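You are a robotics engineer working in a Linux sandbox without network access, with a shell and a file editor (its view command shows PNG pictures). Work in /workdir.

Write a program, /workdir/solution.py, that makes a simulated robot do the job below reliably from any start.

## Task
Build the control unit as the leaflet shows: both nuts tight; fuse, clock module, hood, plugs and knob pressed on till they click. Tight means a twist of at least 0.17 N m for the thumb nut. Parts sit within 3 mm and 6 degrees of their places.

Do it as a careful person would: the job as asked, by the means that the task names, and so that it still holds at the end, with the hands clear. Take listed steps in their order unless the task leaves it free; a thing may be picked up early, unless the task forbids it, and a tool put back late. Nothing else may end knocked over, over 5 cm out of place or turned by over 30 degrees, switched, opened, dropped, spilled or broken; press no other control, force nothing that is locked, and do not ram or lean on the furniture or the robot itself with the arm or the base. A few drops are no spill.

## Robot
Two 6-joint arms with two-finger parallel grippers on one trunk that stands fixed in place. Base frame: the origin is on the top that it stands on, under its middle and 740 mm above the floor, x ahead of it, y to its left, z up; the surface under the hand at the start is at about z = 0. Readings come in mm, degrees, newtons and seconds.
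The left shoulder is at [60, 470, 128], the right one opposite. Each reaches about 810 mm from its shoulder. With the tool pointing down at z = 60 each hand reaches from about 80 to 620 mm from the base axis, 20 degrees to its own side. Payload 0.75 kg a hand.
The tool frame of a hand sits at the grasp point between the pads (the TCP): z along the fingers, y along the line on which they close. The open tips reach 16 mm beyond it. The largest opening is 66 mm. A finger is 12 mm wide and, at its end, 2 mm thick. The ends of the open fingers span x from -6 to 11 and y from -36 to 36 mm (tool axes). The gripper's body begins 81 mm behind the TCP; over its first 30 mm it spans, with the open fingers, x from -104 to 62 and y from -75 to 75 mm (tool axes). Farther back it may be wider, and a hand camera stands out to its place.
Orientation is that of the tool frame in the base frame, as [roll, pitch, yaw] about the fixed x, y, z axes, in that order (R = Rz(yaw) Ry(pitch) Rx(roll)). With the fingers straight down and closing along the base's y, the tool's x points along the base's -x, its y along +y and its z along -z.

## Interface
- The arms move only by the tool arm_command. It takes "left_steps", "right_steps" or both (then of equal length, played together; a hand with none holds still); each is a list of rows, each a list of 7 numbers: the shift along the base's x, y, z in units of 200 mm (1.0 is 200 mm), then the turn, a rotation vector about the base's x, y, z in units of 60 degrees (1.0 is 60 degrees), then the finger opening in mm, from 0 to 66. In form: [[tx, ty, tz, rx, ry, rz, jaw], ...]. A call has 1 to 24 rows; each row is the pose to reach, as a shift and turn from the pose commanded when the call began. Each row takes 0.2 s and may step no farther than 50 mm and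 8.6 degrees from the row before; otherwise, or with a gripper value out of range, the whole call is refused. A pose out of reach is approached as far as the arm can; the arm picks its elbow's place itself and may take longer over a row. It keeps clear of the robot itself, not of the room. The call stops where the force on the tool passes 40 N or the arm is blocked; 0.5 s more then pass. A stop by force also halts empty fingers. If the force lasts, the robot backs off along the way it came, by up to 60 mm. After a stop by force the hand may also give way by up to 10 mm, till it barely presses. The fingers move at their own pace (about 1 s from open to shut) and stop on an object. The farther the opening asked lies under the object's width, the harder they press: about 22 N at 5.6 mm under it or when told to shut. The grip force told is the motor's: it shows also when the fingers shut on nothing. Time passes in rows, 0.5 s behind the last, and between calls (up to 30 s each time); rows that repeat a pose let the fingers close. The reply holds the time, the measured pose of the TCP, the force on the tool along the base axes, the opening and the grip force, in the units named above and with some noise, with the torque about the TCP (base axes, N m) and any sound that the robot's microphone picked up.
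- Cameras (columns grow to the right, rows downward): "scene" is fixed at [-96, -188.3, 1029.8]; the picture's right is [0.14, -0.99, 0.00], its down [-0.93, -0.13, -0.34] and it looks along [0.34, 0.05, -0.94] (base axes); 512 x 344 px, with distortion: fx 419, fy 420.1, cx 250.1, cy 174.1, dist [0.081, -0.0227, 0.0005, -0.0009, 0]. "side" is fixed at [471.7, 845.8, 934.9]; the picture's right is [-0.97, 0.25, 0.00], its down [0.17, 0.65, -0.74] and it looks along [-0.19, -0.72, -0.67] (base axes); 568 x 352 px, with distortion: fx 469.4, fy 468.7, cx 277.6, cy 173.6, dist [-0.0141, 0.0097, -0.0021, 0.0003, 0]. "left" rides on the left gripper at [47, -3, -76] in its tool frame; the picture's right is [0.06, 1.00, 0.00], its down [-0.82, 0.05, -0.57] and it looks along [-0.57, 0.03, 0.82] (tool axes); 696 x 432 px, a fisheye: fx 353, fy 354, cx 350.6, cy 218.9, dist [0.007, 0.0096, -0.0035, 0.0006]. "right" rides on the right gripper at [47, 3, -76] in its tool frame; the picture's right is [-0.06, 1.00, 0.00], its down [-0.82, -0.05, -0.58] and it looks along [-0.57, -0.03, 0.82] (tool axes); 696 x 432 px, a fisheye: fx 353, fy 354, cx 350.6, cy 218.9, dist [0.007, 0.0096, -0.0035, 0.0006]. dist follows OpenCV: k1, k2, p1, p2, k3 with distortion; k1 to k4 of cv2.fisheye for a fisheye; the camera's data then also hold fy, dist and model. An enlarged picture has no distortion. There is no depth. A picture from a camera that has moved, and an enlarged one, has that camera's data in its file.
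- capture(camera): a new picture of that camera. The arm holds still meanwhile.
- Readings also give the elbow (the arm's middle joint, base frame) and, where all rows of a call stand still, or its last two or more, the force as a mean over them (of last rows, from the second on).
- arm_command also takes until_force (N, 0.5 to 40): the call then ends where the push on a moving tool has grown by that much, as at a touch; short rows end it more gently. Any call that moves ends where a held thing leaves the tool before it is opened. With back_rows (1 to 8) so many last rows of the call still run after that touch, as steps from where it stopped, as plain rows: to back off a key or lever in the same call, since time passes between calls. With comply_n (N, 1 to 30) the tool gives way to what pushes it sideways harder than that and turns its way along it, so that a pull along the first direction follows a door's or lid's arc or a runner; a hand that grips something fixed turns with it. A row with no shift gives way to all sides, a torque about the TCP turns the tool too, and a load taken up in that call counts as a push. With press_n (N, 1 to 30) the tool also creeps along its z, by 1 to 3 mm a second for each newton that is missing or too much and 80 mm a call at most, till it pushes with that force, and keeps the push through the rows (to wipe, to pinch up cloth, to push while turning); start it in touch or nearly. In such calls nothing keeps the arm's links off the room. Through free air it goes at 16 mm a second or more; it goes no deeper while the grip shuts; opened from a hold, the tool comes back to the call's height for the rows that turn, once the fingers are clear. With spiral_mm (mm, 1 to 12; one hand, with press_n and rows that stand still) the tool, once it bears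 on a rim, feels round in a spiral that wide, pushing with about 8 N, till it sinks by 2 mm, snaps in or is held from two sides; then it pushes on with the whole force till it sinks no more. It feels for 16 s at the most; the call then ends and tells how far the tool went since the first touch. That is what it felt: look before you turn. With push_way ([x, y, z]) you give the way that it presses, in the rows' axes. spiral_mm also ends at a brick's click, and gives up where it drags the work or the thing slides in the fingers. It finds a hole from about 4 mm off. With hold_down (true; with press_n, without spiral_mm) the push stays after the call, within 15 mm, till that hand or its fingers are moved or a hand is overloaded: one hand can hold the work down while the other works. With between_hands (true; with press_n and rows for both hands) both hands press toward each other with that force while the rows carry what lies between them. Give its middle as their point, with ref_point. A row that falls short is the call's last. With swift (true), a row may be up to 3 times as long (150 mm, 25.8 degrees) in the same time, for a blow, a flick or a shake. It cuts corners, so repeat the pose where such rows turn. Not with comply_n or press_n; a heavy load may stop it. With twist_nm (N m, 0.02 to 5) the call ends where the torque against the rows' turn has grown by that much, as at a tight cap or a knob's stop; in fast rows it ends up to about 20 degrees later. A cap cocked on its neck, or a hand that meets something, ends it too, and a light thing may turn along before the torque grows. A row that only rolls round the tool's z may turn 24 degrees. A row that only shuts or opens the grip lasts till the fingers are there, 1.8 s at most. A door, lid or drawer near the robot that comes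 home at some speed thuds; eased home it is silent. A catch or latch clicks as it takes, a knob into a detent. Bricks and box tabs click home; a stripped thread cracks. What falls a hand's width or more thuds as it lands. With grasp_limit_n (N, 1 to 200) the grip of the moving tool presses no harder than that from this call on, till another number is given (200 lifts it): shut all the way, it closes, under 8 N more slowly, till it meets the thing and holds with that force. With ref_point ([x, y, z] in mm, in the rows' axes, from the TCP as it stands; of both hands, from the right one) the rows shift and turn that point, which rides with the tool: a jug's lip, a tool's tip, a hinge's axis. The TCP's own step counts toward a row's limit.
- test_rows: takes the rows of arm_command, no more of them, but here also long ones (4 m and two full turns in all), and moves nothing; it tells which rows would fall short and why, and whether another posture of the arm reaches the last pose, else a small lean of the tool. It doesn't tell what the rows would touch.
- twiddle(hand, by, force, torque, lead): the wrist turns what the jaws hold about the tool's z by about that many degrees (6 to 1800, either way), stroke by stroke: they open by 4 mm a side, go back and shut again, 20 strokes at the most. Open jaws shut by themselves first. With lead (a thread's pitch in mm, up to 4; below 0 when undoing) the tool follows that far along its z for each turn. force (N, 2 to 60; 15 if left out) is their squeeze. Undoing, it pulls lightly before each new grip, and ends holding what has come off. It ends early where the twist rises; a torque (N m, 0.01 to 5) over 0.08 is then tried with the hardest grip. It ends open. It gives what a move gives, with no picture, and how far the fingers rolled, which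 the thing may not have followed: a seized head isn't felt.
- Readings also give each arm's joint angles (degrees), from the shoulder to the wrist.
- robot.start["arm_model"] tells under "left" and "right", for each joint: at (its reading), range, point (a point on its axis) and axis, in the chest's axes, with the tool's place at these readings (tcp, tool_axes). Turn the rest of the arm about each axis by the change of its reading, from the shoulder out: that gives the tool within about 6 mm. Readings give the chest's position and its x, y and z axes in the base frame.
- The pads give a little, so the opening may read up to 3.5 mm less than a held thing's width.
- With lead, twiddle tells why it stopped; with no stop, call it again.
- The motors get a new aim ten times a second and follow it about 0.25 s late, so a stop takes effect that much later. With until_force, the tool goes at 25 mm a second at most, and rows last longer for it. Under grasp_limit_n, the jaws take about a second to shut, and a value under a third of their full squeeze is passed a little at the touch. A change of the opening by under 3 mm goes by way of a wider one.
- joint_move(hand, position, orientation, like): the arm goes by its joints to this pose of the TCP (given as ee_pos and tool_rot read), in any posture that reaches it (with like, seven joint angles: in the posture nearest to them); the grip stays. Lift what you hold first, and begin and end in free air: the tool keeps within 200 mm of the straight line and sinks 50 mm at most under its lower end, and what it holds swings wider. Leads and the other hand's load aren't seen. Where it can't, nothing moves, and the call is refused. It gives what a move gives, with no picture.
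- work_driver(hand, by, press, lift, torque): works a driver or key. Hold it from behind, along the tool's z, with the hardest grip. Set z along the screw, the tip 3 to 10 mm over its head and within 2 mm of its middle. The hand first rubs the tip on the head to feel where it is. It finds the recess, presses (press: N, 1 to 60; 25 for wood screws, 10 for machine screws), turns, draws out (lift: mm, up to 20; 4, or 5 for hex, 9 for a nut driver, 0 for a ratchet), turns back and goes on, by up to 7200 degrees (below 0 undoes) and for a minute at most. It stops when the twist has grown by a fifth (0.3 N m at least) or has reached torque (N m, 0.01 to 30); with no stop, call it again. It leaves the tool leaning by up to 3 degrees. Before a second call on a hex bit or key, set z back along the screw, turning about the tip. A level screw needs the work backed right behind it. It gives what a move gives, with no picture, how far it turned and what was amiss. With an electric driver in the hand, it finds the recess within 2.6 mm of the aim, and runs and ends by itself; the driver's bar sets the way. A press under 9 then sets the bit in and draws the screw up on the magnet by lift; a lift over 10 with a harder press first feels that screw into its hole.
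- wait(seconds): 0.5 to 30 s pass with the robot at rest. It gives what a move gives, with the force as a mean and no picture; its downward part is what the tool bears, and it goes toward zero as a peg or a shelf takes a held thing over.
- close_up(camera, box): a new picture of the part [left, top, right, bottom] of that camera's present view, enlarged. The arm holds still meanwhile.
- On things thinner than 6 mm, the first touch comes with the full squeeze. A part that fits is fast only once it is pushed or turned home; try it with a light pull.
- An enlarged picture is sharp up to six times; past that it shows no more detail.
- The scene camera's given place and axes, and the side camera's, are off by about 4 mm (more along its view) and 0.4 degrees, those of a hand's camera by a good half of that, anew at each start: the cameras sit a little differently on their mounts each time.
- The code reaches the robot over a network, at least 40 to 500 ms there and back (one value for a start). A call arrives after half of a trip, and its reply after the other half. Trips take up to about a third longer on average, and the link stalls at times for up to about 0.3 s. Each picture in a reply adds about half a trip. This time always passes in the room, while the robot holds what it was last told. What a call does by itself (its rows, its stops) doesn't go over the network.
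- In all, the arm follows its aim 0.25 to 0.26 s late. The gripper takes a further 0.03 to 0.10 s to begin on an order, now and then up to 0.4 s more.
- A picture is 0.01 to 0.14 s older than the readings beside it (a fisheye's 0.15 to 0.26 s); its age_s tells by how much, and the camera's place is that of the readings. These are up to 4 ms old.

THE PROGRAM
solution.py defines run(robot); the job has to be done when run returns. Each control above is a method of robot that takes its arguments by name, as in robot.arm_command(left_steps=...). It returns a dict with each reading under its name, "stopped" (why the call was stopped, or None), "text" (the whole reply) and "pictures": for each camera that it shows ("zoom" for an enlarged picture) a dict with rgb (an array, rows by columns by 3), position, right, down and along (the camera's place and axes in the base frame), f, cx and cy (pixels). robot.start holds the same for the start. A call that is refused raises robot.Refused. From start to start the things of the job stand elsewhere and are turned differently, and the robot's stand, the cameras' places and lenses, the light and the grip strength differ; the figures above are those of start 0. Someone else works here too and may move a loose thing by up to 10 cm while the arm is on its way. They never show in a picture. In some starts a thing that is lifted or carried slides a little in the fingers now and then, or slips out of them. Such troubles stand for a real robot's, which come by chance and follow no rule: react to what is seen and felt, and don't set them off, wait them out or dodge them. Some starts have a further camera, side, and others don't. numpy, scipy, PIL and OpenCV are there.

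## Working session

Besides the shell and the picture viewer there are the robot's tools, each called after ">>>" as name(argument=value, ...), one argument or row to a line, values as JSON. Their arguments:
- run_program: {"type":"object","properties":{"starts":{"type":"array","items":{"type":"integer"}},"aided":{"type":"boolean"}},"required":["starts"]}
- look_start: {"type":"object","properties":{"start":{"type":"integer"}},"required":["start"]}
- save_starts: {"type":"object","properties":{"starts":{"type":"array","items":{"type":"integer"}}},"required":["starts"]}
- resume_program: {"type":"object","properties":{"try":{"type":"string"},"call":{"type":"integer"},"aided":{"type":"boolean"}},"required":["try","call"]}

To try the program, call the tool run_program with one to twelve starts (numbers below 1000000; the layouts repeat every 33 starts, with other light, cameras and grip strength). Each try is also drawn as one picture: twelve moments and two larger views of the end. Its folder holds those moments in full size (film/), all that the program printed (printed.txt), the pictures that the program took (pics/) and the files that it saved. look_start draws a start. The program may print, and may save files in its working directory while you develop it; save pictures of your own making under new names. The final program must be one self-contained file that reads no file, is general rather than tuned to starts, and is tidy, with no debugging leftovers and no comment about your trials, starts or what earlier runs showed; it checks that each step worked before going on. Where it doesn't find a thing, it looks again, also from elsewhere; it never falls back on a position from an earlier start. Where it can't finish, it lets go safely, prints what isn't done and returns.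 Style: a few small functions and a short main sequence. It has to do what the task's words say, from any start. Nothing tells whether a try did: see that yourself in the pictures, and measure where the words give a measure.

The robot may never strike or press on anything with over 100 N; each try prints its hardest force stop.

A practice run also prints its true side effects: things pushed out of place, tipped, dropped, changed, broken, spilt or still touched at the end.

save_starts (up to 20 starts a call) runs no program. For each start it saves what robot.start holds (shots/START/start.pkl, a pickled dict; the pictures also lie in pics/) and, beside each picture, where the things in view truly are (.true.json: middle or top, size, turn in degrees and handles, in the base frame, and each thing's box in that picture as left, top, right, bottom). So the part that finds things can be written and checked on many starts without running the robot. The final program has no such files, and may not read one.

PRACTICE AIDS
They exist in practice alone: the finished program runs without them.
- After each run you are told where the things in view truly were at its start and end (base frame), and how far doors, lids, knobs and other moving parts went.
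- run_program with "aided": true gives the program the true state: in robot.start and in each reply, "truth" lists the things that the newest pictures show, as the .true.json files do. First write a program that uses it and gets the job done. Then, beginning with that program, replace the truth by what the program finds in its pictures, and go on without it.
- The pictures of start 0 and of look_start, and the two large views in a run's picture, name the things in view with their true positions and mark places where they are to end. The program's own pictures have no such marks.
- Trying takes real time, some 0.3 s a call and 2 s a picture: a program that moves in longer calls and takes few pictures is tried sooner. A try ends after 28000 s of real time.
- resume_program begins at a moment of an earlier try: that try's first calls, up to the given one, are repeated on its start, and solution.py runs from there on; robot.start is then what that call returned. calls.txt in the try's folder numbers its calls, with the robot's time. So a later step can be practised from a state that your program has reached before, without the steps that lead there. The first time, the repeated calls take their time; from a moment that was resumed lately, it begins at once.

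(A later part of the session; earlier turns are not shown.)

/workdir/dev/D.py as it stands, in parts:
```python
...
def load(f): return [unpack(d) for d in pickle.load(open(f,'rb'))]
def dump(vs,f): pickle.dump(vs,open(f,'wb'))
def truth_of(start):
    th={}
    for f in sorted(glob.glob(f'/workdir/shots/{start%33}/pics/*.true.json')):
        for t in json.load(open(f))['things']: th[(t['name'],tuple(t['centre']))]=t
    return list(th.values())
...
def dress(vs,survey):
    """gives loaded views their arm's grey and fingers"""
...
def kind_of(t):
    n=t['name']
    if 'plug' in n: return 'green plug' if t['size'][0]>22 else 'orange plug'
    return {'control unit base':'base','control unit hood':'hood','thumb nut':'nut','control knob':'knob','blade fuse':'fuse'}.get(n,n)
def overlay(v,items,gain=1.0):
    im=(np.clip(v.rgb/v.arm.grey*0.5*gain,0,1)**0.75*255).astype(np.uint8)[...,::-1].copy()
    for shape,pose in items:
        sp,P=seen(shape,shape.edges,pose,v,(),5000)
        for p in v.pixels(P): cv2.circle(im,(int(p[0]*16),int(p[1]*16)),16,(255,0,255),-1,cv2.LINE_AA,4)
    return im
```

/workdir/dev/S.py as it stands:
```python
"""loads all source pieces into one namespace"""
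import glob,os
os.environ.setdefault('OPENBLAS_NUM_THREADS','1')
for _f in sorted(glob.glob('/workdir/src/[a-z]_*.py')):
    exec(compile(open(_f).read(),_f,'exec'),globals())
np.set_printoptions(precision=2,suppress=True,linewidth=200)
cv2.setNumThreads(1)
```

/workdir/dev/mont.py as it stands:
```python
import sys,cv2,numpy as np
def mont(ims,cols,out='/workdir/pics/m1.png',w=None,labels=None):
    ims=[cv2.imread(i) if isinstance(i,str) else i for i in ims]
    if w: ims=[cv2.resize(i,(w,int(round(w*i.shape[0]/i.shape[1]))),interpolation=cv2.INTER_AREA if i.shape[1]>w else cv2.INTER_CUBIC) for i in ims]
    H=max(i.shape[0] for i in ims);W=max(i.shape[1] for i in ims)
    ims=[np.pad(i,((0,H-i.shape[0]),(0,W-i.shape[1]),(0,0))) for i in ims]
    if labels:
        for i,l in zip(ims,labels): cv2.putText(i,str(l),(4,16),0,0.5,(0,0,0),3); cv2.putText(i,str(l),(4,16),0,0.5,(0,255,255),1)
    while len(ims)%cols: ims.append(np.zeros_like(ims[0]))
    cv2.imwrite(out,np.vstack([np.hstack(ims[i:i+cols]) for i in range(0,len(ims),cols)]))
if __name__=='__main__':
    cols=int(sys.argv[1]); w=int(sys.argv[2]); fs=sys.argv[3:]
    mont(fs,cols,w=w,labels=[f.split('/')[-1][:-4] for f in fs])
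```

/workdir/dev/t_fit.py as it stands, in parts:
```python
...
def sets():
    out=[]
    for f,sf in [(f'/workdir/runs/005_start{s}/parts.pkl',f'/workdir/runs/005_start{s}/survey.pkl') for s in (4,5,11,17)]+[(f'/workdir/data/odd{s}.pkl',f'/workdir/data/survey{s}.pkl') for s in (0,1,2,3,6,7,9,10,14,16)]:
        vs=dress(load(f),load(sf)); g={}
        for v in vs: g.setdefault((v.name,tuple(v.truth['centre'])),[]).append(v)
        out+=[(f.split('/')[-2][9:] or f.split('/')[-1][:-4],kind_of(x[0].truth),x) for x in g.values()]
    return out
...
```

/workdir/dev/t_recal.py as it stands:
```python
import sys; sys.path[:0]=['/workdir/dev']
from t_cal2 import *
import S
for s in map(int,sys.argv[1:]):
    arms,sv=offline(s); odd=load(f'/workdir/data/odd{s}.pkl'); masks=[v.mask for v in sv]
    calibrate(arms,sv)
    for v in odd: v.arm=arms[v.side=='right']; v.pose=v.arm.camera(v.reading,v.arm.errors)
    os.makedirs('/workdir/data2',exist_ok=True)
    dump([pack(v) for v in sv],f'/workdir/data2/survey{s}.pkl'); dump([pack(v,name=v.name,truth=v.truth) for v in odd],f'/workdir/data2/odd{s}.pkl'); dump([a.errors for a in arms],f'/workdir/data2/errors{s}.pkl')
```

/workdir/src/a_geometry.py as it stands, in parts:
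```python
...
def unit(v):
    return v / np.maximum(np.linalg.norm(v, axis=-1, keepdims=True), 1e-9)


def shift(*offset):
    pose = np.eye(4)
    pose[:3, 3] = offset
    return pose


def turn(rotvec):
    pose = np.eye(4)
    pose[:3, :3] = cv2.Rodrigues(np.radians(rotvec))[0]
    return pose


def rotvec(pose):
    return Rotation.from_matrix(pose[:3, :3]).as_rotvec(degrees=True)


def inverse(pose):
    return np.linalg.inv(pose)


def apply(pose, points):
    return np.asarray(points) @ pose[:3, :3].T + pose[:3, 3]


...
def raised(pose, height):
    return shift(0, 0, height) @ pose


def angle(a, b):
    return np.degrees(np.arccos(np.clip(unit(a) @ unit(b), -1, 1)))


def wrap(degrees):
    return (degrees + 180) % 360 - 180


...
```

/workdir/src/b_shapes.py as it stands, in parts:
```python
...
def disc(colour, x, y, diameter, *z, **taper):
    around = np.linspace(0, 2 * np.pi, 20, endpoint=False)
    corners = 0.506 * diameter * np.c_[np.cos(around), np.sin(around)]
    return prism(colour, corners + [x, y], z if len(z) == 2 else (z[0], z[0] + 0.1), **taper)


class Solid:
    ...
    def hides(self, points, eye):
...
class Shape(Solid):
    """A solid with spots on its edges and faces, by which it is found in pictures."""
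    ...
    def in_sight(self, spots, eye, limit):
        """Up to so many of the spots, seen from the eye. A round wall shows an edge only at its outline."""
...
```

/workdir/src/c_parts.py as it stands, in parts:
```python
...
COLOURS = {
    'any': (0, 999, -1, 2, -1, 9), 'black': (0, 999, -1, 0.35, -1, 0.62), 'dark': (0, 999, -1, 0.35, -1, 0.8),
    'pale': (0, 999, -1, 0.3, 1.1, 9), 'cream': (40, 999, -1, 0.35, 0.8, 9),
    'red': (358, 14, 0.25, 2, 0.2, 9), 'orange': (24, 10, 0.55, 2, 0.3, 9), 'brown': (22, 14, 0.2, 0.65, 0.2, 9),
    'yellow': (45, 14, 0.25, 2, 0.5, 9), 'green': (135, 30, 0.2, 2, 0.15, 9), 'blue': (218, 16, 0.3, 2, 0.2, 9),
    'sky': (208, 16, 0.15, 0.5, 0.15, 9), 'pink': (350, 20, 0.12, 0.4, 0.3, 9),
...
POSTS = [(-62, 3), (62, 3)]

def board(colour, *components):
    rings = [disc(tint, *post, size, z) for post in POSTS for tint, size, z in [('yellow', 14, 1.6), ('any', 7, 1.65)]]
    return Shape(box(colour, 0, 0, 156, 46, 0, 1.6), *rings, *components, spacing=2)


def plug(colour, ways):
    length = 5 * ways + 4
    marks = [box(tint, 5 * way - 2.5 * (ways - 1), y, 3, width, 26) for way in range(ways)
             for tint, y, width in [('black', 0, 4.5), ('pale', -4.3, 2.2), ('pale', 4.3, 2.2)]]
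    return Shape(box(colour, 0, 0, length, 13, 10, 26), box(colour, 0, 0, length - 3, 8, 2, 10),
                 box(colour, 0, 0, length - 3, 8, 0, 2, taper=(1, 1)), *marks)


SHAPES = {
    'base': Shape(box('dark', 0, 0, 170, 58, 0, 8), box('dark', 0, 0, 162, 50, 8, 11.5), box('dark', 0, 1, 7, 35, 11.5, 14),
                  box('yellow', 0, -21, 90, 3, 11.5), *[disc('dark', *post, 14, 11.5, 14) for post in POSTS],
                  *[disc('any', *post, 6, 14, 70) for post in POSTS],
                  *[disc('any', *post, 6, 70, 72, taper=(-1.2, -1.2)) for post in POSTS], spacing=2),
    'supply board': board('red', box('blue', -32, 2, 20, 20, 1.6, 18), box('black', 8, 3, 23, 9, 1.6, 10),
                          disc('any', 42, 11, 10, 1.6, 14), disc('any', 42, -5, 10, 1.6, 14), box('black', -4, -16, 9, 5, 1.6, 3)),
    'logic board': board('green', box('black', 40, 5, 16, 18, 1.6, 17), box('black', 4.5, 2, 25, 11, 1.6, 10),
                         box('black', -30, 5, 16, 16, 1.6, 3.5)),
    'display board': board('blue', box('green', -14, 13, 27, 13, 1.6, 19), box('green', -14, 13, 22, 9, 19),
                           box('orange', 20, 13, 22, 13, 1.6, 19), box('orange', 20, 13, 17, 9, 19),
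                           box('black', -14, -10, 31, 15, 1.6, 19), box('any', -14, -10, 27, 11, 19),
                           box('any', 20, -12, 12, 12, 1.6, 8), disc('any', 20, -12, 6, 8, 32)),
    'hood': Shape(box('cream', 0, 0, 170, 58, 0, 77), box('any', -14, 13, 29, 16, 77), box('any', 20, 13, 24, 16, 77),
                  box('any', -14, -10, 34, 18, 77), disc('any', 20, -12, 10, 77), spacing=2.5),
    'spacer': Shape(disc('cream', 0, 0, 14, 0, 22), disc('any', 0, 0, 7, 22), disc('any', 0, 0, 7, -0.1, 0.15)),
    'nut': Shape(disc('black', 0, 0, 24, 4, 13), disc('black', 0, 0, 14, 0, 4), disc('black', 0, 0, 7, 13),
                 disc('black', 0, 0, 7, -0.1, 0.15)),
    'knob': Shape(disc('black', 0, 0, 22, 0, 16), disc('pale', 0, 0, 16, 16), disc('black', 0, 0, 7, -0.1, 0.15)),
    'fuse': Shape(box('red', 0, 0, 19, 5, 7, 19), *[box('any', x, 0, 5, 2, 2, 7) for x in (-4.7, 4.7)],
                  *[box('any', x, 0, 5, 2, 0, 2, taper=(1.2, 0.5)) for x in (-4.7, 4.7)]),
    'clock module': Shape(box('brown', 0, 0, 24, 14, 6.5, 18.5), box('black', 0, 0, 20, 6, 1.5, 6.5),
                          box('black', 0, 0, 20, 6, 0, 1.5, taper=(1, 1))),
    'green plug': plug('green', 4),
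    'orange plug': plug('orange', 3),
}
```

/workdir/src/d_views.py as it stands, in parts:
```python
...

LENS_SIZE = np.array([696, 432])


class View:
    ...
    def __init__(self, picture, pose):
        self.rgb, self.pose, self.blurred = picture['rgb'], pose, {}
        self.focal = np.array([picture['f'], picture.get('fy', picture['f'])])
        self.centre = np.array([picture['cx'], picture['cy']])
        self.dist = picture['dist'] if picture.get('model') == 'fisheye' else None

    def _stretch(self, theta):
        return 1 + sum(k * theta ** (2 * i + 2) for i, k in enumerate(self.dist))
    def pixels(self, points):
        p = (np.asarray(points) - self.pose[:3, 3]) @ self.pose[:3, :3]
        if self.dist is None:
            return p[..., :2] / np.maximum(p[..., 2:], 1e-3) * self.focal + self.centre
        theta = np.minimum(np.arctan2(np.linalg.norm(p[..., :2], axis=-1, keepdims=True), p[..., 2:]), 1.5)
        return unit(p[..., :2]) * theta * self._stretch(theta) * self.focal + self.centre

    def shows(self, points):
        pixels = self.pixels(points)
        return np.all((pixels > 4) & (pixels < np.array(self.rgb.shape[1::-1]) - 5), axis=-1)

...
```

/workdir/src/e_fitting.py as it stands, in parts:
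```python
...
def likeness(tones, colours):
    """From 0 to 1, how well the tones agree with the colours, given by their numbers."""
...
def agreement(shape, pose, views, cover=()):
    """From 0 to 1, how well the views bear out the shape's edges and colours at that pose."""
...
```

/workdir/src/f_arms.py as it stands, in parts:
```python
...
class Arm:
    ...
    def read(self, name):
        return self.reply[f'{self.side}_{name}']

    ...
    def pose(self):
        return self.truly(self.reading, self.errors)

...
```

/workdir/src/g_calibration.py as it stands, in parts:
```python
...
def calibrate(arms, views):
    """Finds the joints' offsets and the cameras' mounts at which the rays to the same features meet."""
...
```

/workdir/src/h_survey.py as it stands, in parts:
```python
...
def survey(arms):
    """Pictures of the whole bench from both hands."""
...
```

```bash
cd /workdir && python - <<'E'
s=open('src/d_views.py').read()
s=s.replace('''        self.centre = np.array([picture['cx'], picture['cy']])
        self.dist = picture['dist'] if picture.get('model') == 'fisheye' else None
''','''        self.dist = picture['dist'] if picture.get('model') == 'fisheye' else None
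        self.centre = np.array([picture['cx'], picture['cy']]) - (0 if self.dist is None else FISHEYE_OFFSET)
''').replace("LENS_SIZE = np.array([696, 432])\n","LENS_SIZE = np.array([696, 432])\nFISHEYE_OFFSET = 0.75  # pixels by which a whole picture lies beside the enlarged ones\n")
open('src/d_views.py','w').write(s)
import re,pickle,numpy as np,shutil
for n in (4,5,11,17):
    t=open(f'runs/005_start{n}/printed.txt').read(); t=t[t.index('[['):t.index(']]')]
    e=np.array([float(x) for x in re.findall(r'-?\d+\.\d*',t)]).reshape(2,12); pickle.dump(list(e),open(f'data/errors{n}.pkl','wb'))
    shutil.copy(f'runs/005_start{n}/survey.pkl',f'data/survey{n}.pkl'); shutil.copy(f'runs/005_start{n}/parts.pkl',f'data/odd{n}.pkl')
for n in (0,1,2,3,6,7,9,10,14,16):
    for k in ('errors','survey','odd'): shutil.copy(f'data_old/{k}{n}.pkl',f'data/{k}{n}.pkl')
s=open('dev/t_recal.py').read().replace("    calibrate(arms,sv)","    for v in sv: v.centre=v.centre-0.75\n    calibrate(arms,sv)"); open('dev/t_recal.py','w').write(s)
s=open('dev/t_fit.py').read()
a=s.index("    for f,sf in"); b=s.index("        vs=dress")
s=s[:a]+"    for f,sf in [(f'/workdir/data/odd{s}.pkl',f'/workdir/data/survey{s}.pkl') for s in (4,5,11,17,0,1,2,3,6,7,9,10,14,16)]:\n"+s[b:]
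s=s.replace("f.split('/')[-2][9:] or f.split('/')[-1][:-4]","int(f.split('odd')[-1][:-4])")
open('dev/t_fit.py','w').write(s)
s=open('src/c_parts.py').read()
a=s.index("def board"); s=s[:a]+'''def board(colour, *components):
    rings = [disc(tint, *post, size, z) for post in POSTS for tint, size, z in [('yellow', 14.4, 1.6), ('any', 6.8, 1.65)]]
    return Shape(box(colour, 0, 0, 156, 46, 0, 1.6), *rings, *components, spacing=2)


def plug(colour, ways):
    length = 5.08 * ways + 3.4
    marks = [box(tint, 5.08 * (way - (ways - 1) / 2), y, size, width, 26) for way in range(ways)
             for tint, y, size, width in [('black', 0, 3.3, 4.3), ('pale', -4.3, 3, 2), ('pale', 4.3, 3, 2)]]
    return Shape(box(colour, 0, 0, length, 12.6, 10, 26), box(colour, 0, 0, length - 3, 7.8, 2, 10),
                 box(colour, 0, 0, length - 3, 7.8, 0, 2, taper=(1, 1)), *marks)


SHAPES = {
    'base': Shape(box('dark', 0, 0, 170, 58, 0, 8), box('dark', 0, 0, 164, 52, 8, 12), box('dark', 0, 0, 8, 36, 12, 16),
                  box('yellow', 0, -21.5, 90, 3.3, 12), *[disc('dark', *post, 15.5, 12, 16) for post in POSTS],
                  *[disc('any', *post, 5.8, 16, 70.5) for post in POSTS],
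                  *[disc('any', *post, 5.8, 70.5, 72, taper=(-1.2, -1.2)) for post in POSTS], spacing=2),
    'supply board': board('red', box('blue', -32, 3, 23.6, 21.7, 1.6, 17.4), box('black', 8, 3, 23, 8.8, 1.6, 9.4),
                          disc('any', 41, 11.5, 8.5, 1.6, 14), disc('any', 41, -4.5, 8.5, 1.6, 14), box('black', -4, -16, 9.8, 4.2, 1.6, 3)),
    'logic board': board('green', box('black', 38, 6, 15.8, 18.4, 1.6, 16.6), box('black', 4, 3, 24.8, 10.8, 1.6, 9.6),
                         box('black', -30, 6, 17.8, 14, 1.6, 3)),
    'display board': board('blue', box('green', -15, 14, 26, 13, 1.6, 19.7), box('green', -15, 14, 21.8, 8.6, 19.7),
                           box('orange', 19, 14, 21, 13, 1.6, 19.7), box('orange', 19, 14, 16.6, 8.6, 19.7),
                           box('black', -16, -10, 31.6, 14.7, 1.6, 19.3), box('any', -16, -10, 28.2, 11.2, 19.3),
                           box('any', 19, -11, 11.8, 11.8, 1.6, 8.5), disc('any', 19, -11, 6, 8.5, 31.5)),
    'hood': Shape(box('cream', 0, 0, 170, 58, 0, 77), box('any', -15, 14, 28.6, 15.5, 77), box('any', 19, 14, 23.6, 15.5, 77),
                  box('any', -16, -10, 34.6, 17.5, 77), disc('any', 19, -11, 9.9, 77), spacing=2.5),
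    'spacer': Shape(disc('cream', 0, 0, 14, 0, 22), disc('any', 0, 0, 7, 22), disc('any', 0, 0, 7, -0.1, 0.15)),
    'nut': Shape(disc('black', 0, 0, 23.8, 4, 13), disc('black', 0, 0, 13.8, 0, 4), disc('black', 0, 0, 7.2, 13),
                 disc('black', 0, 0, 7.2, -0.1, 0.15)),
    'knob': Shape(disc('black', 0, 0, 21.7, 0, 16), disc('pale', 0, 0, 15.8, 16), disc('black', 0, 0, 7, -0.1, 0.15)),
    'fuse': Shape(box('red', 0, 0, 18.7, 4.8, 7, 19), *[box('any', x, 0, 5, 1.2, 2, 7) for x in (-4.65, 4.65)],
                  *[box('any', x, 0, 5, 1.2, 0, 2, taper=(1.2, 0.3)) for x in (-4.65, 4.65)]),
    'clock module': Shape(box('brown', 0, 0, 23.5, 13.5, 6.8, 18.5), box('black', 0, 0, 17.8, 5, 1.5, 6.8),
                          box('black', 0, 0, 17.8, 5, 0, 1.5, taper=(1, 1))),
    'green plug': plug('green', 4),
    'orange plug': plug('orange', 3),
}
'''
open('src/c_parts.py','w').write(s)
E
(python dev/t_recal.py 0 1 2 3 6 4 5 > /tmp/a.txt & python dev/t_recal.py 7 9 10 14 16 11 17 > /tmp/b.txt; wait); cp data2/* data/; rm -r data2
python dev/t_dims.py "base,supply board,logic board,hood,fuse" > /tmp/a.txt & python dev/t_dims.py "display board,spacer,nut,knob,clock module,green plug,orange plug" > /tmp/b.txt; wait; cat /tmp/a.txt /tmp/b.txt
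```

```text
base q [0.3  0.64 0.53 0.57]
   dark -0.0,-0.0 169.9x57.7 z 3.2 8.0;   dark -0.0,-0.0 164.1x52.6 z 9.5 12.5;   dark -0.0,-0.1 7.6x35.7 z 13.8 17.1?;   yellow -0.0,-21.5 90.2x3.3 z 12.5 12.6?;   dark -62.1,3.0 d15.5 z 13.4 16.9?;   dark 62.0,3.0 d15.4 z 13.2 16.9?;   any -61.9,3.0 d5.8 z 17.6 71.7?;   any 62.1,3.1 d5.8 z 17.6 71.6;   any -62.1,3.1 d7.7 z 72.6 74.0;   any 61.9,3.3 d8.1 z 73.0 73.8;
supply board q [0.62 0.62 0.75 0.72 0.66]
   red -0.0,0.0 156.1x46.1 z 0.7 1.6;   yellow -62.1,3.0 d14.3 z 1.6 1.7?;   any -62.1,3.0 d6.9 z 1.6 1.7?;   yellow 62.1,2.9 d14.4 z 1.6 1.7?;   any 62.1,2.9 d6.8 z 1.6 1.7?;   blue -32.1,2.9 23.7x21.8 z 2.3 17.5?;   black 8.0,2.9 22.9x8.9 z 2.0 9.4?;   any 41.0,11.6 d8.3 z 1.5 14.4?;   any 40.9,-4.5 d8.4 z 1.4 14.3?;   black -4.0,-16.0 9.8x4.1 z 2.3 2.6?;
logic board q [0.58 0.56 0.65 0.67 0.76]
   green 0.0,0.0 156.0x46.0 z 0.2 1.6;   yellow -62.1,2.9 d14.3 z 1.6 1.7?;   any -62.1,2.9 d6.7 z 1.6 1.7?;   yellow 62.0,2.9 d14.4 z 1.6 1.7?;   any 62.0,2.9 d6.7 z 1.6 1.7?;   black 37.9,5.8 15.6x18.5 z 2.4 16.7?;   black 4.0,2.9 24.8x10.9 z 2.1 9.6?;   black -30.0,6.0 18.3x14.1 z 2.2 2.5;
hood q [0.63 0.68 0.65 0.71]
   cream 0.0,0.0 169.8x58.1 z 1.1 77.0?;   any -15.0,13.9 28.5x15.5 z 77.0 77.1?;   any 19.0,13.9 23.6x15.6 z 77.0 77.1?;   any -16.0,-10.1 34.5x17.5 z 77.0 77.1?;   any 19.0,-11.1 d9.8 z 77.0 77.1?;
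fuse q [0.52 0.73 0.66 0.86]
   red -0.0,-0.0 18.7x4.8 z 7.0 19.0;   any -4.6,0.3 5.0x0.0 z 1.8 6.9;   any 4.6,-0.1 4.9x1.0 z 1.9 7.0;   any -4.6,0.1 5.2x0.3 z 0.5 1.9;   any 4.6,-0.1 5.3x0.5 z 0.6 2.0;
display board q [0.55 0.57 0.61 0.73]
   blue 0.0,-0.0 156.2x46.1 z 1.0 1.6;   yellow -62.0,3.0 d14.4 z 1.6 1.7?;   any -62.0,3.0 d6.8 z 1.7 1.8?;   yellow 62.1,3.0 d14.4 z 1.6 1.7?;   any 62.2,3.0 d6.9 z 1.7 1.8?;   green -15.0,14.0 26.0x13.0 z 1.9 19.9;   green -15.0,14.0 21.7x8.6 z 19.9 20.0?;   orange 19.1,14.0 21.1x13.0 z 1.9 19.9?;   orange 19.1,14.0 16.5x8.5 z 19.9 20.0?;   black -16.0,-10.0 31.6x14.7 z 2.1 19.4?;   any -16.0,-10.0 28.3x11.2 z 19.4 19.5?;   any 19.1,-11.0 11.7x11.8 z 2.1 8.6?;   any 19.1,-11.0 d5.9 z 9.0 31.9?;
spacer q [0.62 0.64 0.48 0.61 0.71 0.17 0.57 0.58]
   cream -0.0,-0.0 d13.9 z -0.0 22.0;   any 0.0,0.0 d7.0 z 22.0 22.1?;   any 0.0,0.0 d8.5 z -0.1 0.1;
nut q [0.71 0.79 0.73 0.78 0.68 0.81 0.83 0.79 0.77 0.5  0.82]
   black -0.0,-0.0 d23.8 z 5.3 13.0;   black 0.0,-0.0 d13.6 z 0.8 4.7;   black 0.0,0.0 d7.3 z 13.0 13.1?;   black 0.0,0.0 d7.1 z -0.1 0.1?;
knob q [0.67 0.58 0.57 0.54 0.45 0.71 0.72]
   black -0.0,-0.0 d21.7 z 1.4 16.0;   pale 0.0,0.0 d15.8 z 16.0 16.1?;   black 0.0,-0.0 d6.5 z -0.1 0.1?;
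clock module q [0.73 0.48]
   brown 0.0,0.0 23.3x13.4 z 7.0 18.5;   black -0.2,-0.3 17.8x4.3 z 1.0 6.6;   black -0.1,-0.0 17.7x3.1 z 0.1 1.2;
green plug q [0.58 0.65 0.67 0.56]
   green -0.0,-0.0 23.5x12.6 z 10.4 26.0;   green -0.1,0.0 20.7x7.5 z 1.6 10.4;   green 0.0,-0.2 20.7x7.7 z 0.9 2.1;   black 7.6,0.0 3.4x4.4 z 26.0 26.1?;   pale 7.6,-4.3 3.0x2.1 z 26.0 26.1?;   pale 7.6,4.3 3.1x2.0 z 26.0 26.1?;
orange plug q [0.61 0.76]
   orange -0.0,0.0 18.7x12.5 z 10.4 26.0;   orange 0.1,-0.3 15.9x8.0 z 2.2 10.2;   orange 0.2,-0.4 15.3x7.7 z 0.6 2.5;   black 5.1,-0.2 3.2x4.3 z 26.0 26.1?;   pale 5.0,-4.6 3.0x2.0 z 26.0 26.1?;   pale 5.1,4.1 3.0x2.0 z 26.0 26.1?;
```

```bash
cd /workdir && cat > dev/t_ov.py <<'E'
import sys; sys.path[:0]=['/workdir/dev']
from t_fit import *
res=pickle.load(open('/workdir/data/fits.pkl','rb')); ims=[];L=[]
def crop(v,im,P,half,out=300):
    p=v.pixels(P); M=np.array([[out/2/half,0,out/2-p[0]*out/2/half],[0,out/2/half,out/2-p[1]*out/2/half]]); return cv2.warpAffine(im,M,(out,out),flags=cv2.INTER_CUBIC)
for (n,kind,vs),T in zip(sets(),res):
    sh=SHAPES[kind]
    if kind=='base' and n in(4,11):
        T=fit(sh,fit(sh,T,vs,8),vs,2); print(n,agreement(sh,T,vs))
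        for v in vs[:2]:
            ims.append(cv2.resize(overlay(v,[(sh,T)]),(300,300),interpolation=cv2.INTER_AREA)); L.append(n)
            P=max([apply(T,[*p,66]) for p in POSTS],key=lambda P:v.shows(P)-1e-3*np.linalg.norm(P-v.pose[:3,3]))
            ims.append(crop(v,overlay(v,[]),P,40)); L.append(n);ims.append(crop(v,overlay(v,[(sh,T)]),P,40)); L.append(n)
    if kind=='spacer' and (n==7 or n==4 and vs[0].truth['tilt']==0) or kind=='nut' and n==7:
        T=fit(sh,fit(sh,T,vs,8),vs,2)
        for v in vs[:2]: ims.append(crop(v,overlay(v,[(sh,T)]),apply(T,sh.centre),220)); L.append(n)
mont(ims,6,labels=L)
E
python dev/t_ov.py
```

```text
4 0.2692491286970087
11 0.504741464016026
```

View /workdir/pics/m1.png

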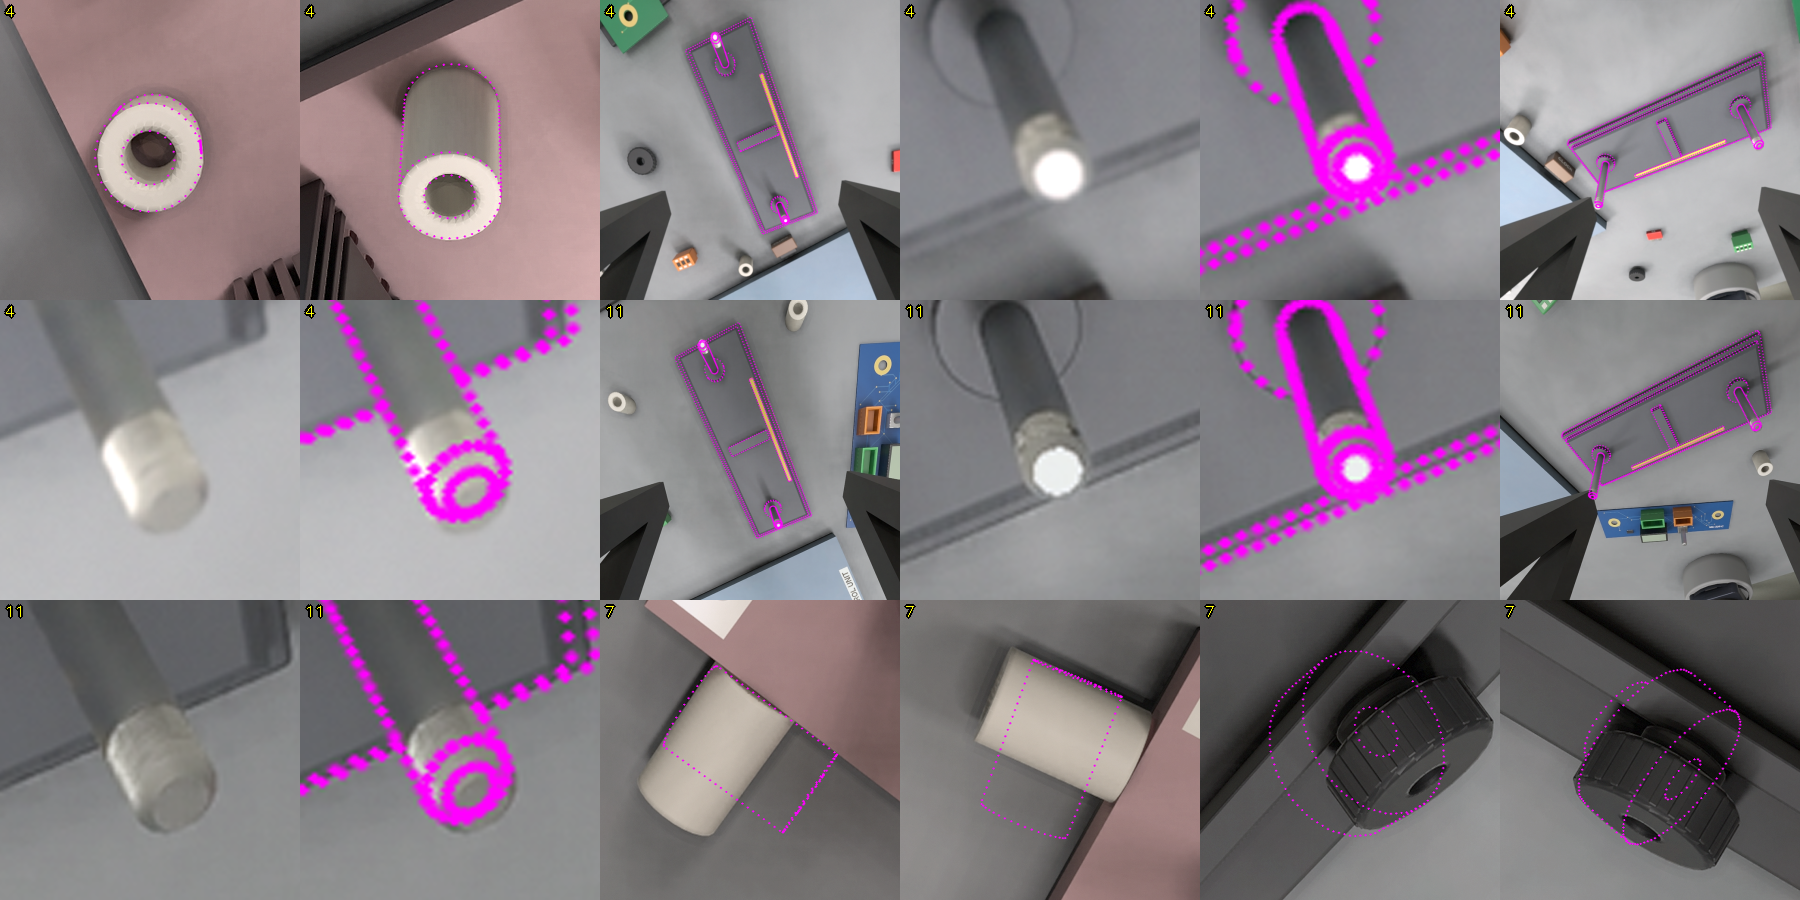

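```bash
cd /workdir && python - <<'E'
s=open('src/c_parts.py').read()
a=s.index("    'base': Shape("); b=s.index("    'supply board'")
s=s[:a]+'''    'base': Shape(box('dark', 0, 0, 170, 57.8, 0, 6.6), box('dark', 0, 0, 164, 52.6, 6.6, 10.8), box('dark', 0, 0, 7.7, 35.7, 10.8, 15),
                  box('yellow', 0, -21.5, 90, 3.3, 10.8), *[disc('dark', *post, 15.5, 10.8, 15) for post in POSTS],
                  *[disc('any', *post, 5.9, 15, 71) for post in POSTS],
                  *[disc('any', *post, 5.9, 71, 72, taper=(-0.8, -0.8)) for post in POSTS], spacing=2),
'''+s[b:]
s=s.replace("23.6, 21.7, 1.6, 17.4","23.7, 21.8, 1.6, 17.5").replace("8.5, 1.6, 14)","8.4, 1.6, 14.3)").replace("19.7","19.9").replace("19.3)","19.4)").replace("8.5, 31.5","8.5, 32").replace("3.4\n","3.3\n").replace("12.6, 10, 26","12.6, 10.3, 26").replace("7.8, 2, 10)","7.8, 2, 10.3)").replace("23.8, 4, 13","23.8, 5, 13").replace("13.8, 0, 4)","13.7, 0, 5)").replace("23.5, 13.5, 6.8","23.4, 13.5, 6.8").replace("17.8, 5, ","17.8, 4.4, ")
s=s.rstrip()[:-1]+'''    'tray': Shape(box('sky', 0, 0, 226, 140, 0, 14), spacing=3),
    'foam': Shape(box('pink', 0, 0, 228, 60, 0, 12), box('black', 95, 0, 18, 36, 12, 32), box('pale', 32, 0, 13, 29, 12, 28),
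                  disc('black', -30, 0, 20, 12, 22), disc('any', -88, 0, 16, 12, 37), spacing=3),
    'rack': Shape(box('dark', 0, 0, 208, 130, 0, 3), *[box('dark', 0, y, 208, 8, 3, 13) for y in (-48, 48)], spacing=3),
    'leaflet': Shape(('any', box('any', 0, 2, 415, 4, 0)[1], box('any', 0, 152, 415, 4, 260)[1]), spacing=7),
}
'''
open('src/c_parts.py','w').write(s)
E
cat > src/e_search.py <<'E'


# ---------------------------------------------------------------- searching for a shape

MAP_STEP = 2
MAP = np.stack(np.meshgrid(np.arange(-20, 680, MAP_STEP), np.arange(-680, 440, MAP_STEP), [0.0], indexing='ij'), -1)[:, :, 0]
ROUND = ('spacer', 'nut', 'knob')


def from_above(views, height):
    """The bench at that height, put together from the steepest views of each place."""
    total, weights = 0, 1e-9
    coarse = MAP[2::5, 2::5] + Z * height
    for view in views:
        (fingers, tool), eye = view.fingers, view.pose[:3, 3]
        hidden = fingers.hides(apply(inverse(tool), coarse.reshape(-1, 3)), apply(inverse(tool), eye)).reshape(coarse.shape[:2])
        free = cv2.erode(np.float32(view.shows(coarse) & ~hidden), None)
        weight = cv2.resize(free * np.float32(unit(eye - coarse)[..., 2].clip(0, 1) ** 10), MAP.shape[1::-1])[..., None]
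        total, weights = total + weight * view.tones(view.pixels(MAP + Z * height), 1), weights + weight
    return np.where(weights > 1e-3, total / weights, 1).astype(np.float32)


def patches(kind, tones, allowed):
    """Places and headings where the bench shows a patch of the thing's size and colour, the likeliest first."""
    shape = SHAPES[kind]
    small = shape.radius < 30
    colour = shape.blocks[0][0]
    likely = 1 - tones.max(2) if colour == 'black' else likeness(tones, list(COLOURS).index('pale' if colour == 'cream' else colour))
    half = np.full(2, 0.3 * shape.size.max()) if small else shape.size[:2] / 2
    reach = int((np.hypot(*half) + 16) / MAP_STEP)
    cells = MAP_STEP * np.stack(np.mgrid[-reach:reach + 1, -reach:reach + 1], -1)
    headings, scores = [0] if small else range(0, 180, 5), []
    for heading in headings:
        outside = np.linalg.norm(cells, axis=2) - half[0] if small else (abs(cells @ turn(Z * heading)[:2, :2]) - half).max(2)
        inner, ring = outside < 0, (outside > 6) & (outside < 12)
        scores.append(cv2.filter2D(likely, -1, np.float32(inner / inner.sum() - 0.7 * ring / ring.sum())))
    score = np.max(scores, axis=0) * allowed
    peaks = np.argwhere((score == cv2.dilate(score, np.ones((7, 7) if small else (25, 25)))) & (score > 0.06))
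    return [(MAP[i, j], headings[np.argmax([s[i, j] for s in scores])]) for i, j in sorted(peaks, key=lambda p: -score[tuple(p)])]


def attitudes(kind, heading=0, thorough=False):
    """The ways in which the thing may lie."""
    if SHAPES[kind].radius > 30:
        leans = itertools.product((-20, -10, 0, 10, 20), (-9, 0, 9)) if 'board' in kind else [(0, 0)]
        return [turn(Z * (heading + back)) @ turn([roll, pitch, 0]) for roll, pitch in leans for back in (0, 180)]
    if kind in ROUND:
        tilts = range(0, 91 if kind == 'spacer' else 181, 18) if thorough or kind != 'spacer' else (0, 90)
        return [turn(Z * way) @ turn(X * tilt) for tilt in tilts
                for way in np.linspace(0, 360, int(18 * np.sin(np.radians(tilt))) + 1, endpoint=False)]
    rests = [(0, 0, 0), (90, 0, 0), (0, 90, 0), (180, 0, 0)]
    if thorough:
        rests += [turn_ for tilt in (30, 60, 120) for turn_ in [(tilt, 0, 0), (0, tilt, 0)]] + [rotvec(turn(Y * lean) @ turn(X * 90)) for lean in (-35, 35)]
    return [turn(Z * way) @ turn(np.array(rest, float)) for rest in rests for way in range(0, 180 if rest[0] in (0, 180) and not rest[1] else 360, 15)]


class Cutout:
    """A square of a view around a place, with maps of its edges in six directions and of the shape's colours."""
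    HALF = 52

    def __init__(self, view, place, scale, colours):
        self.view, self.place, self.scale, self.eye = view, place, scale, view.pose[:3, 3]
        self.along = unit(place - self.eye)
        right = unit(np.cross(view.pose[:3, 1], self.along))
        self.axes = np.array([right, np.cross(self.along, right)])
        pixels = view.pixels(place + scale * np.stack(np.mgrid[-self.HALF:self.HALF, -self.HALF:self.HALF], -1) @ self.axes)
        tones = view.tones(pixels, 0.5 * np.linalg.norm(pixels[self.HALF, self.HALF] - pixels[self.HALF, self.HALF + 1]))
        slopes = np.gradient(np.log(tones + 0.15), axis=(0, 1))
        edges = [np.linalg.norm(np.cos(a) * slopes[0] + np.sin(a) * slopes[1], axis=2) for a in np.arange(6) * np.pi / 6]
        edges = [e ** 4 / (np.max(edges, axis=0) ** 2 + 1e-6) / (np.max(edges, axis=0) ** 2 + 0.08 ** 2) for e in edges]
        self.edges = np.array([cv2.blur(cv2.dilate(np.float32(e), None), (2, 2)) for e in edges])
        self.colours = np.array([cv2.blur(likeness(tones, c), (3, 3)) if c in colours else tones[..., 0] for c in range(len(COLOURS))])

    def read(self, maps, layers, points, shifts):
        """For each shift of the points, the sum of what the maps hold under them."""
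        rays = points - self.eye
        cells = (rays * ((self.place - self.eye) @ self.along / (rays @ self.along))[:, None]) @ self.axes.T / self.scale + self.HALF
        strides = [2 * self.HALF, 1]
        index = (np.rint(cells) @ strides + layers * maps[0].size).astype(int)
        return maps.take(index + (np.rint(shifts @ self.axes.T / self.scale) @ strides).astype(int)[:, None], mode='clip').sum(1)


def search(kind, views, place, turns, heights, cover=(), keep=5):
    """Tries the thing at the turns and heights around a place; gives the best agreement and its pose."""
    shape = SHAPES[kind]
    scale = max(0.65, shape.radius / 36)
    steps = 2.5 * scale * np.arange(-3, 4)
    shifts = np.array(list(itertools.product(steps, steps, heights)))
    cutouts = [Cutout(view, place + Z * (shape.size[2] / 2 + np.mean(heights)), scale, set(shape.faces.colours)) for view in views]
    tried = []
    for turned in turns:
        pose = shift(*place) @ turned @ shift(*-shape.centre)
        pose = raised(pose, place[2] - apply(pose, shape.corners)[:, 2].min())
        sums, counts = np.zeros((2, len(shifts))), np.full((2, 1), 5)
        for cutout in cutouts:
            eye = apply(inverse(pose), cutout.eye)
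            edges, faces = shape.in_sight(shape.edges, eye, 90), shape.in_sight(shape.faces, eye, 70)
            faces = faces[faces.colours > 0]
            way = edges.along @ pose[:3, :3].T @ cutout.axes.T
            layers = np.rint(np.arctan2(way[:, 0], -way[:, 1]) * 6 / np.pi) % 6
            sums += [cutout.read(cutout.edges, layers, apply(pose, edges.points), shifts),
                     cutout.read(cutout.colours, faces.colours, apply(pose, faces.points), shifts)]
            counts += [[len(edges.points)], [len(faces.points)]]
        score = (sums / counts).prod(0)
        tried.append((score.max(), shift(*shifts[score.argmax()]) @ pose))
    poses = [fit(shape, pose, views, 4 * scale, cover) for _, pose in sorted(tried, key=lambda t: -t[0])[:keep]]
    return max(((agreement(shape, pose, views, cover), pose) for pose in poses), key=lambda found: found[0])


def best_views(views, place, count=5):
    """Near and steep views that show the place, from differing sides."""
    def worth(view):
        sight = unit(view.pose[:3, 3] - place)
        novelty = min([angle(sight, other.pose[:3, 3] - place) for other in chosen] + [25])
        return novelty * sight[2] / np.linalg.norm(view.pose[:3, 3] - place)

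    around = place + 12 * np.array([X, Y, -X, -Y])
    chosen, views = [], [view for view in views if view.shows(around).all() and not view.fingers[0].hides(
        apply(inverse(view.fingers[1]), around), apply(inverse(view.fingers[1]), view.pose[:3, 3])).any()]
    while views and len(chosen) < count:
        chosen.insert(0, max(views, key=worth))
        views.remove(chosen[0])
    return chosen
E
cat > dev/t_find.py <<'E'
import sys; sys.path[:0]=['/workdir/dev']
from D import *
from mont import mont
def footprint(shape,pose,margin):
    m=np.zeros(MAP.shape[:2],np.uint8); P=(apply(pose,shape.corners)[:,:2]-MAP[0,0,:2])/MAP_STEP
    cv2.fillConvexPoly(m,cv2.convexHull(np.int32(P[:,::-1])),1); return m>0
res={}
for s in map(int,sys.argv[2:]):
    sv=load(f'/workdir/data/survey{s}.pkl'); dress(sv,sv); t0=time.time(); tr=truth_of(s)
    maps={14:from_above(sv,14),77:from_above(sv,70)}; allowed=np.ones(MAP.shape[:2],bool); allowed&=~((MAP[...,0]>525)&(MAP[...,1]<100)&(MAP[...,1]>-320)); found=[]; txt=[]
    for kind in sys.argv[1].split(','):
        sh=SHAPES[kind]; n={'spacer':4,'nut':2}.get(kind,1); out=[]
        for place,hd in patches(kind,maps[77 if kind=='hood' else 14],allowed)[:n+(2 if sh.radius<30 else 1)]:
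            vs=best_views(sv,place+Z*15,5)
            if len(vs)<2: continue
            q,T=search(kind,vs,place,attitudes(kind,hd),np.arange(0,17,3.) if sh.radius<30 or 'board' in kind else [0.],keep=3)
            c=apply(T,sh.centre); m=[t for t in tr if kind_of(t)==kind]
            if m:
                t=min(m,key=lambda t:np.linalg.norm(c-t['centre'])); d=np.linalg.norm(c-t['centre']); tilt=angle(T[:3,2],Z)
                if kind=='spacer': tilt=min(tilt,180-tilt)
                dy=wrap(np.degrees(np.arctan2(T[1,0],T[0,0]))-t['yaw']) if sh.radius>30 else 0
                out.append((q,T,('%.2f'%q if abs(tilt-t['tilt'])<10 and abs(dy)<5 else 'WRONG%.2f(t%d/%d,y%d)'%(q,tilt,t['tilt'],dy)) if d<11 else 'x%.2f'%q))
            else: out.append((q,T,'%.2f'%q+str(c.round().astype(int))))
        txt.append(kind+' '+' '.join(o[2] for o in out))
        for q,T,_ in sorted(out,key=lambda o:-o[0])[:n]:
            found.append((kind,T))
            if kind not in('tray','foam','rack'): allowed&=~footprint(sh,T,0)
    print(s,'%.0fs'%(time.time()-t0),' | '.join(txt),flush=True); dump(found,f'/workdir/data/found{s}.pkl')
E
K="tray,foam,hood,supply board,logic board,display board,base,rack,green plug,orange plug,clock module,fuse,spacer,knob,nut"
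python dev/t_find.py "$K" 0 7 4 > /tmp/a.txt 2>&1 & python dev/t_find.py "$K" 6 11 16 > /tmp/b.txt 2>&1; wait; cat /tmp/a.txt /tmp/b.txt
```

```text
0 46s tray 0.35[320 114   8] 0.00[ 226 -232   -1] | foam 0.41[325 284  20] 0.03[ 347 -241   20] | hood 0.66 x0.18 | supply board 0.50 x0.04 | logic board 0.60 x0.10 | display board 0.48 x0.05 | base x0.12 0.30 | rack 0.12[ 112 -473   -1] 0.12[ 114 -520    5] | green plug 0.41 x0.25 | orange plug x0.34 0.05 0.05 | clock module x0.36 0.56 | fuse 0.61 | spacer x0.22 x0.39 x0.31 x0.37 x0.26 | knob x0.31 x0.07 x0.10 | nut x0.05 x0.11 x0.31 x0.19
7 45s tray 0.36[314 140   5] 0.00[ 108 -103    4] | foam 0.43[284 300  18] 0.01[  92 -250    9] | hood 0.51 x0.07 | supply board 0.58 x0.04 | logic board 0.49 x0.08 | display board 0.40 x0.01 | base x0.09 x0.14 | rack 0.37[ 269 -254    2] 0.11[  67 -473    9] | green plug 0.39 x0.28 x0.11 | orange plug WRONG0.13(t167/0,y0) | clock module x0.17 x0.12 0.50 | fuse 0.50 x0.03 x0.25 | spacer x0.47 x0.37 0.59 x0.24 x0.15 x0.30 | knob x0.07 x0.29 x0.13 | nut x0.05 x0.12 x0.31 x0.24
4 41s tray 0.48[316 138   8] 0.01[  10 -279    2] | foam 0.41[323 278  19] 0.02[ 217 -242   16] | hood 0.51 x0.18 | supply board 0.51 x0.04 | logic board 0.48 x0.09 | display board 0.41 x0.02 | base x0.10 | rack 0.12[ 108 -524    5] 0.08[ 646 -421    7] | green plug 0.39 x0.12 | orange plug WRONG0.19(t171/0,y0) x0.06 x0.05 | clock module 0.36 x0.19 x0.14 | fuse 0.63 x0.21 x0.27 | spacer WRONG0.36(t81/0,y0) x0.32 0.53 x0.14 x0.32 x0.15 | knob x0.05 x0.09 x0.27 | nut x0.08 x0.16 x0.07 x0.02
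6 47s tray 0.36[299 154   9] 0.01[293 -86   1] | foam 0.39[321 288  20] 0.02[ 145 -190   17] | hood x0.15 0.54 | supply board 0.42 x0.03 | logic board 0.50 x0.09 | display board 0.40 x0.04 | base 0.29 x0.14 | rack 0.28[ 266 -272    9] 0.12[ 111 -470    4] | green plug 0.36 | orange plug WRONG0.11(t179/0,y0) x0.25 x0.15 | clock module 0.54 x0.29 x0.02 | fuse 0.54 | spacer 0.54 x0.21 x0.25 x0.44 x0.16 x0.25 | knob x0.06 x0.09 x0.26 | nut x0.05 x0.10 x0.16 x0.31
11 42s tray 0.47[326 140   6] 0.00[153   4  12] | foam 0.46[326 287  18] 0.01[ 144 -217   20] | hood 0.55 x0.27 | supply board 0.59 x0.04 | logic board 0.59 x0.09 | display board 0.49 x0.00 | base x0.14 x0.16 | rack 0.37[ 312 -251    7] 0.12[ 116 -522    5] | green plug WRONG0.36(t178/0,y0) x0.11 | orange plug WRONG0.28(t178/0,y0) x0.05 x0.31 | clock module x0.03 0.64 x0.12 | fuse 0.45 x0.29 | spacer x0.37 x0.19 x0.29 x0.26 x0.31 | knob x0.06 x0.09 x0.46 | nut x0.08 x0.17 x0.10
16 39s tray 0.35[318 140   7] | foam 0.39[319 287  19] 0.02[ 311 -284   18] | hood 0.58 | supply board 0.55 x0.04 | logic board 0.59 x0.10 | display board 0.52 x0.03 | base x0.11 x0.11 | rack 0.10[  94 -473    5] 0.11[  50 -442    4] | green plug 0.38 x0.30 x0.10 | orange plug WRONG0.17(t170/0,y0) | clock module x0.17 0.61 x0.01 | fuse 0.44 x0.05 x0.22 | spacer x0.38 x0.41 x0.18 x0.29 x0.24 x0.31 | knob x0.28 x0.27 x0.06 | nut x0.28 x0.04 x0.32 x0.08
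```

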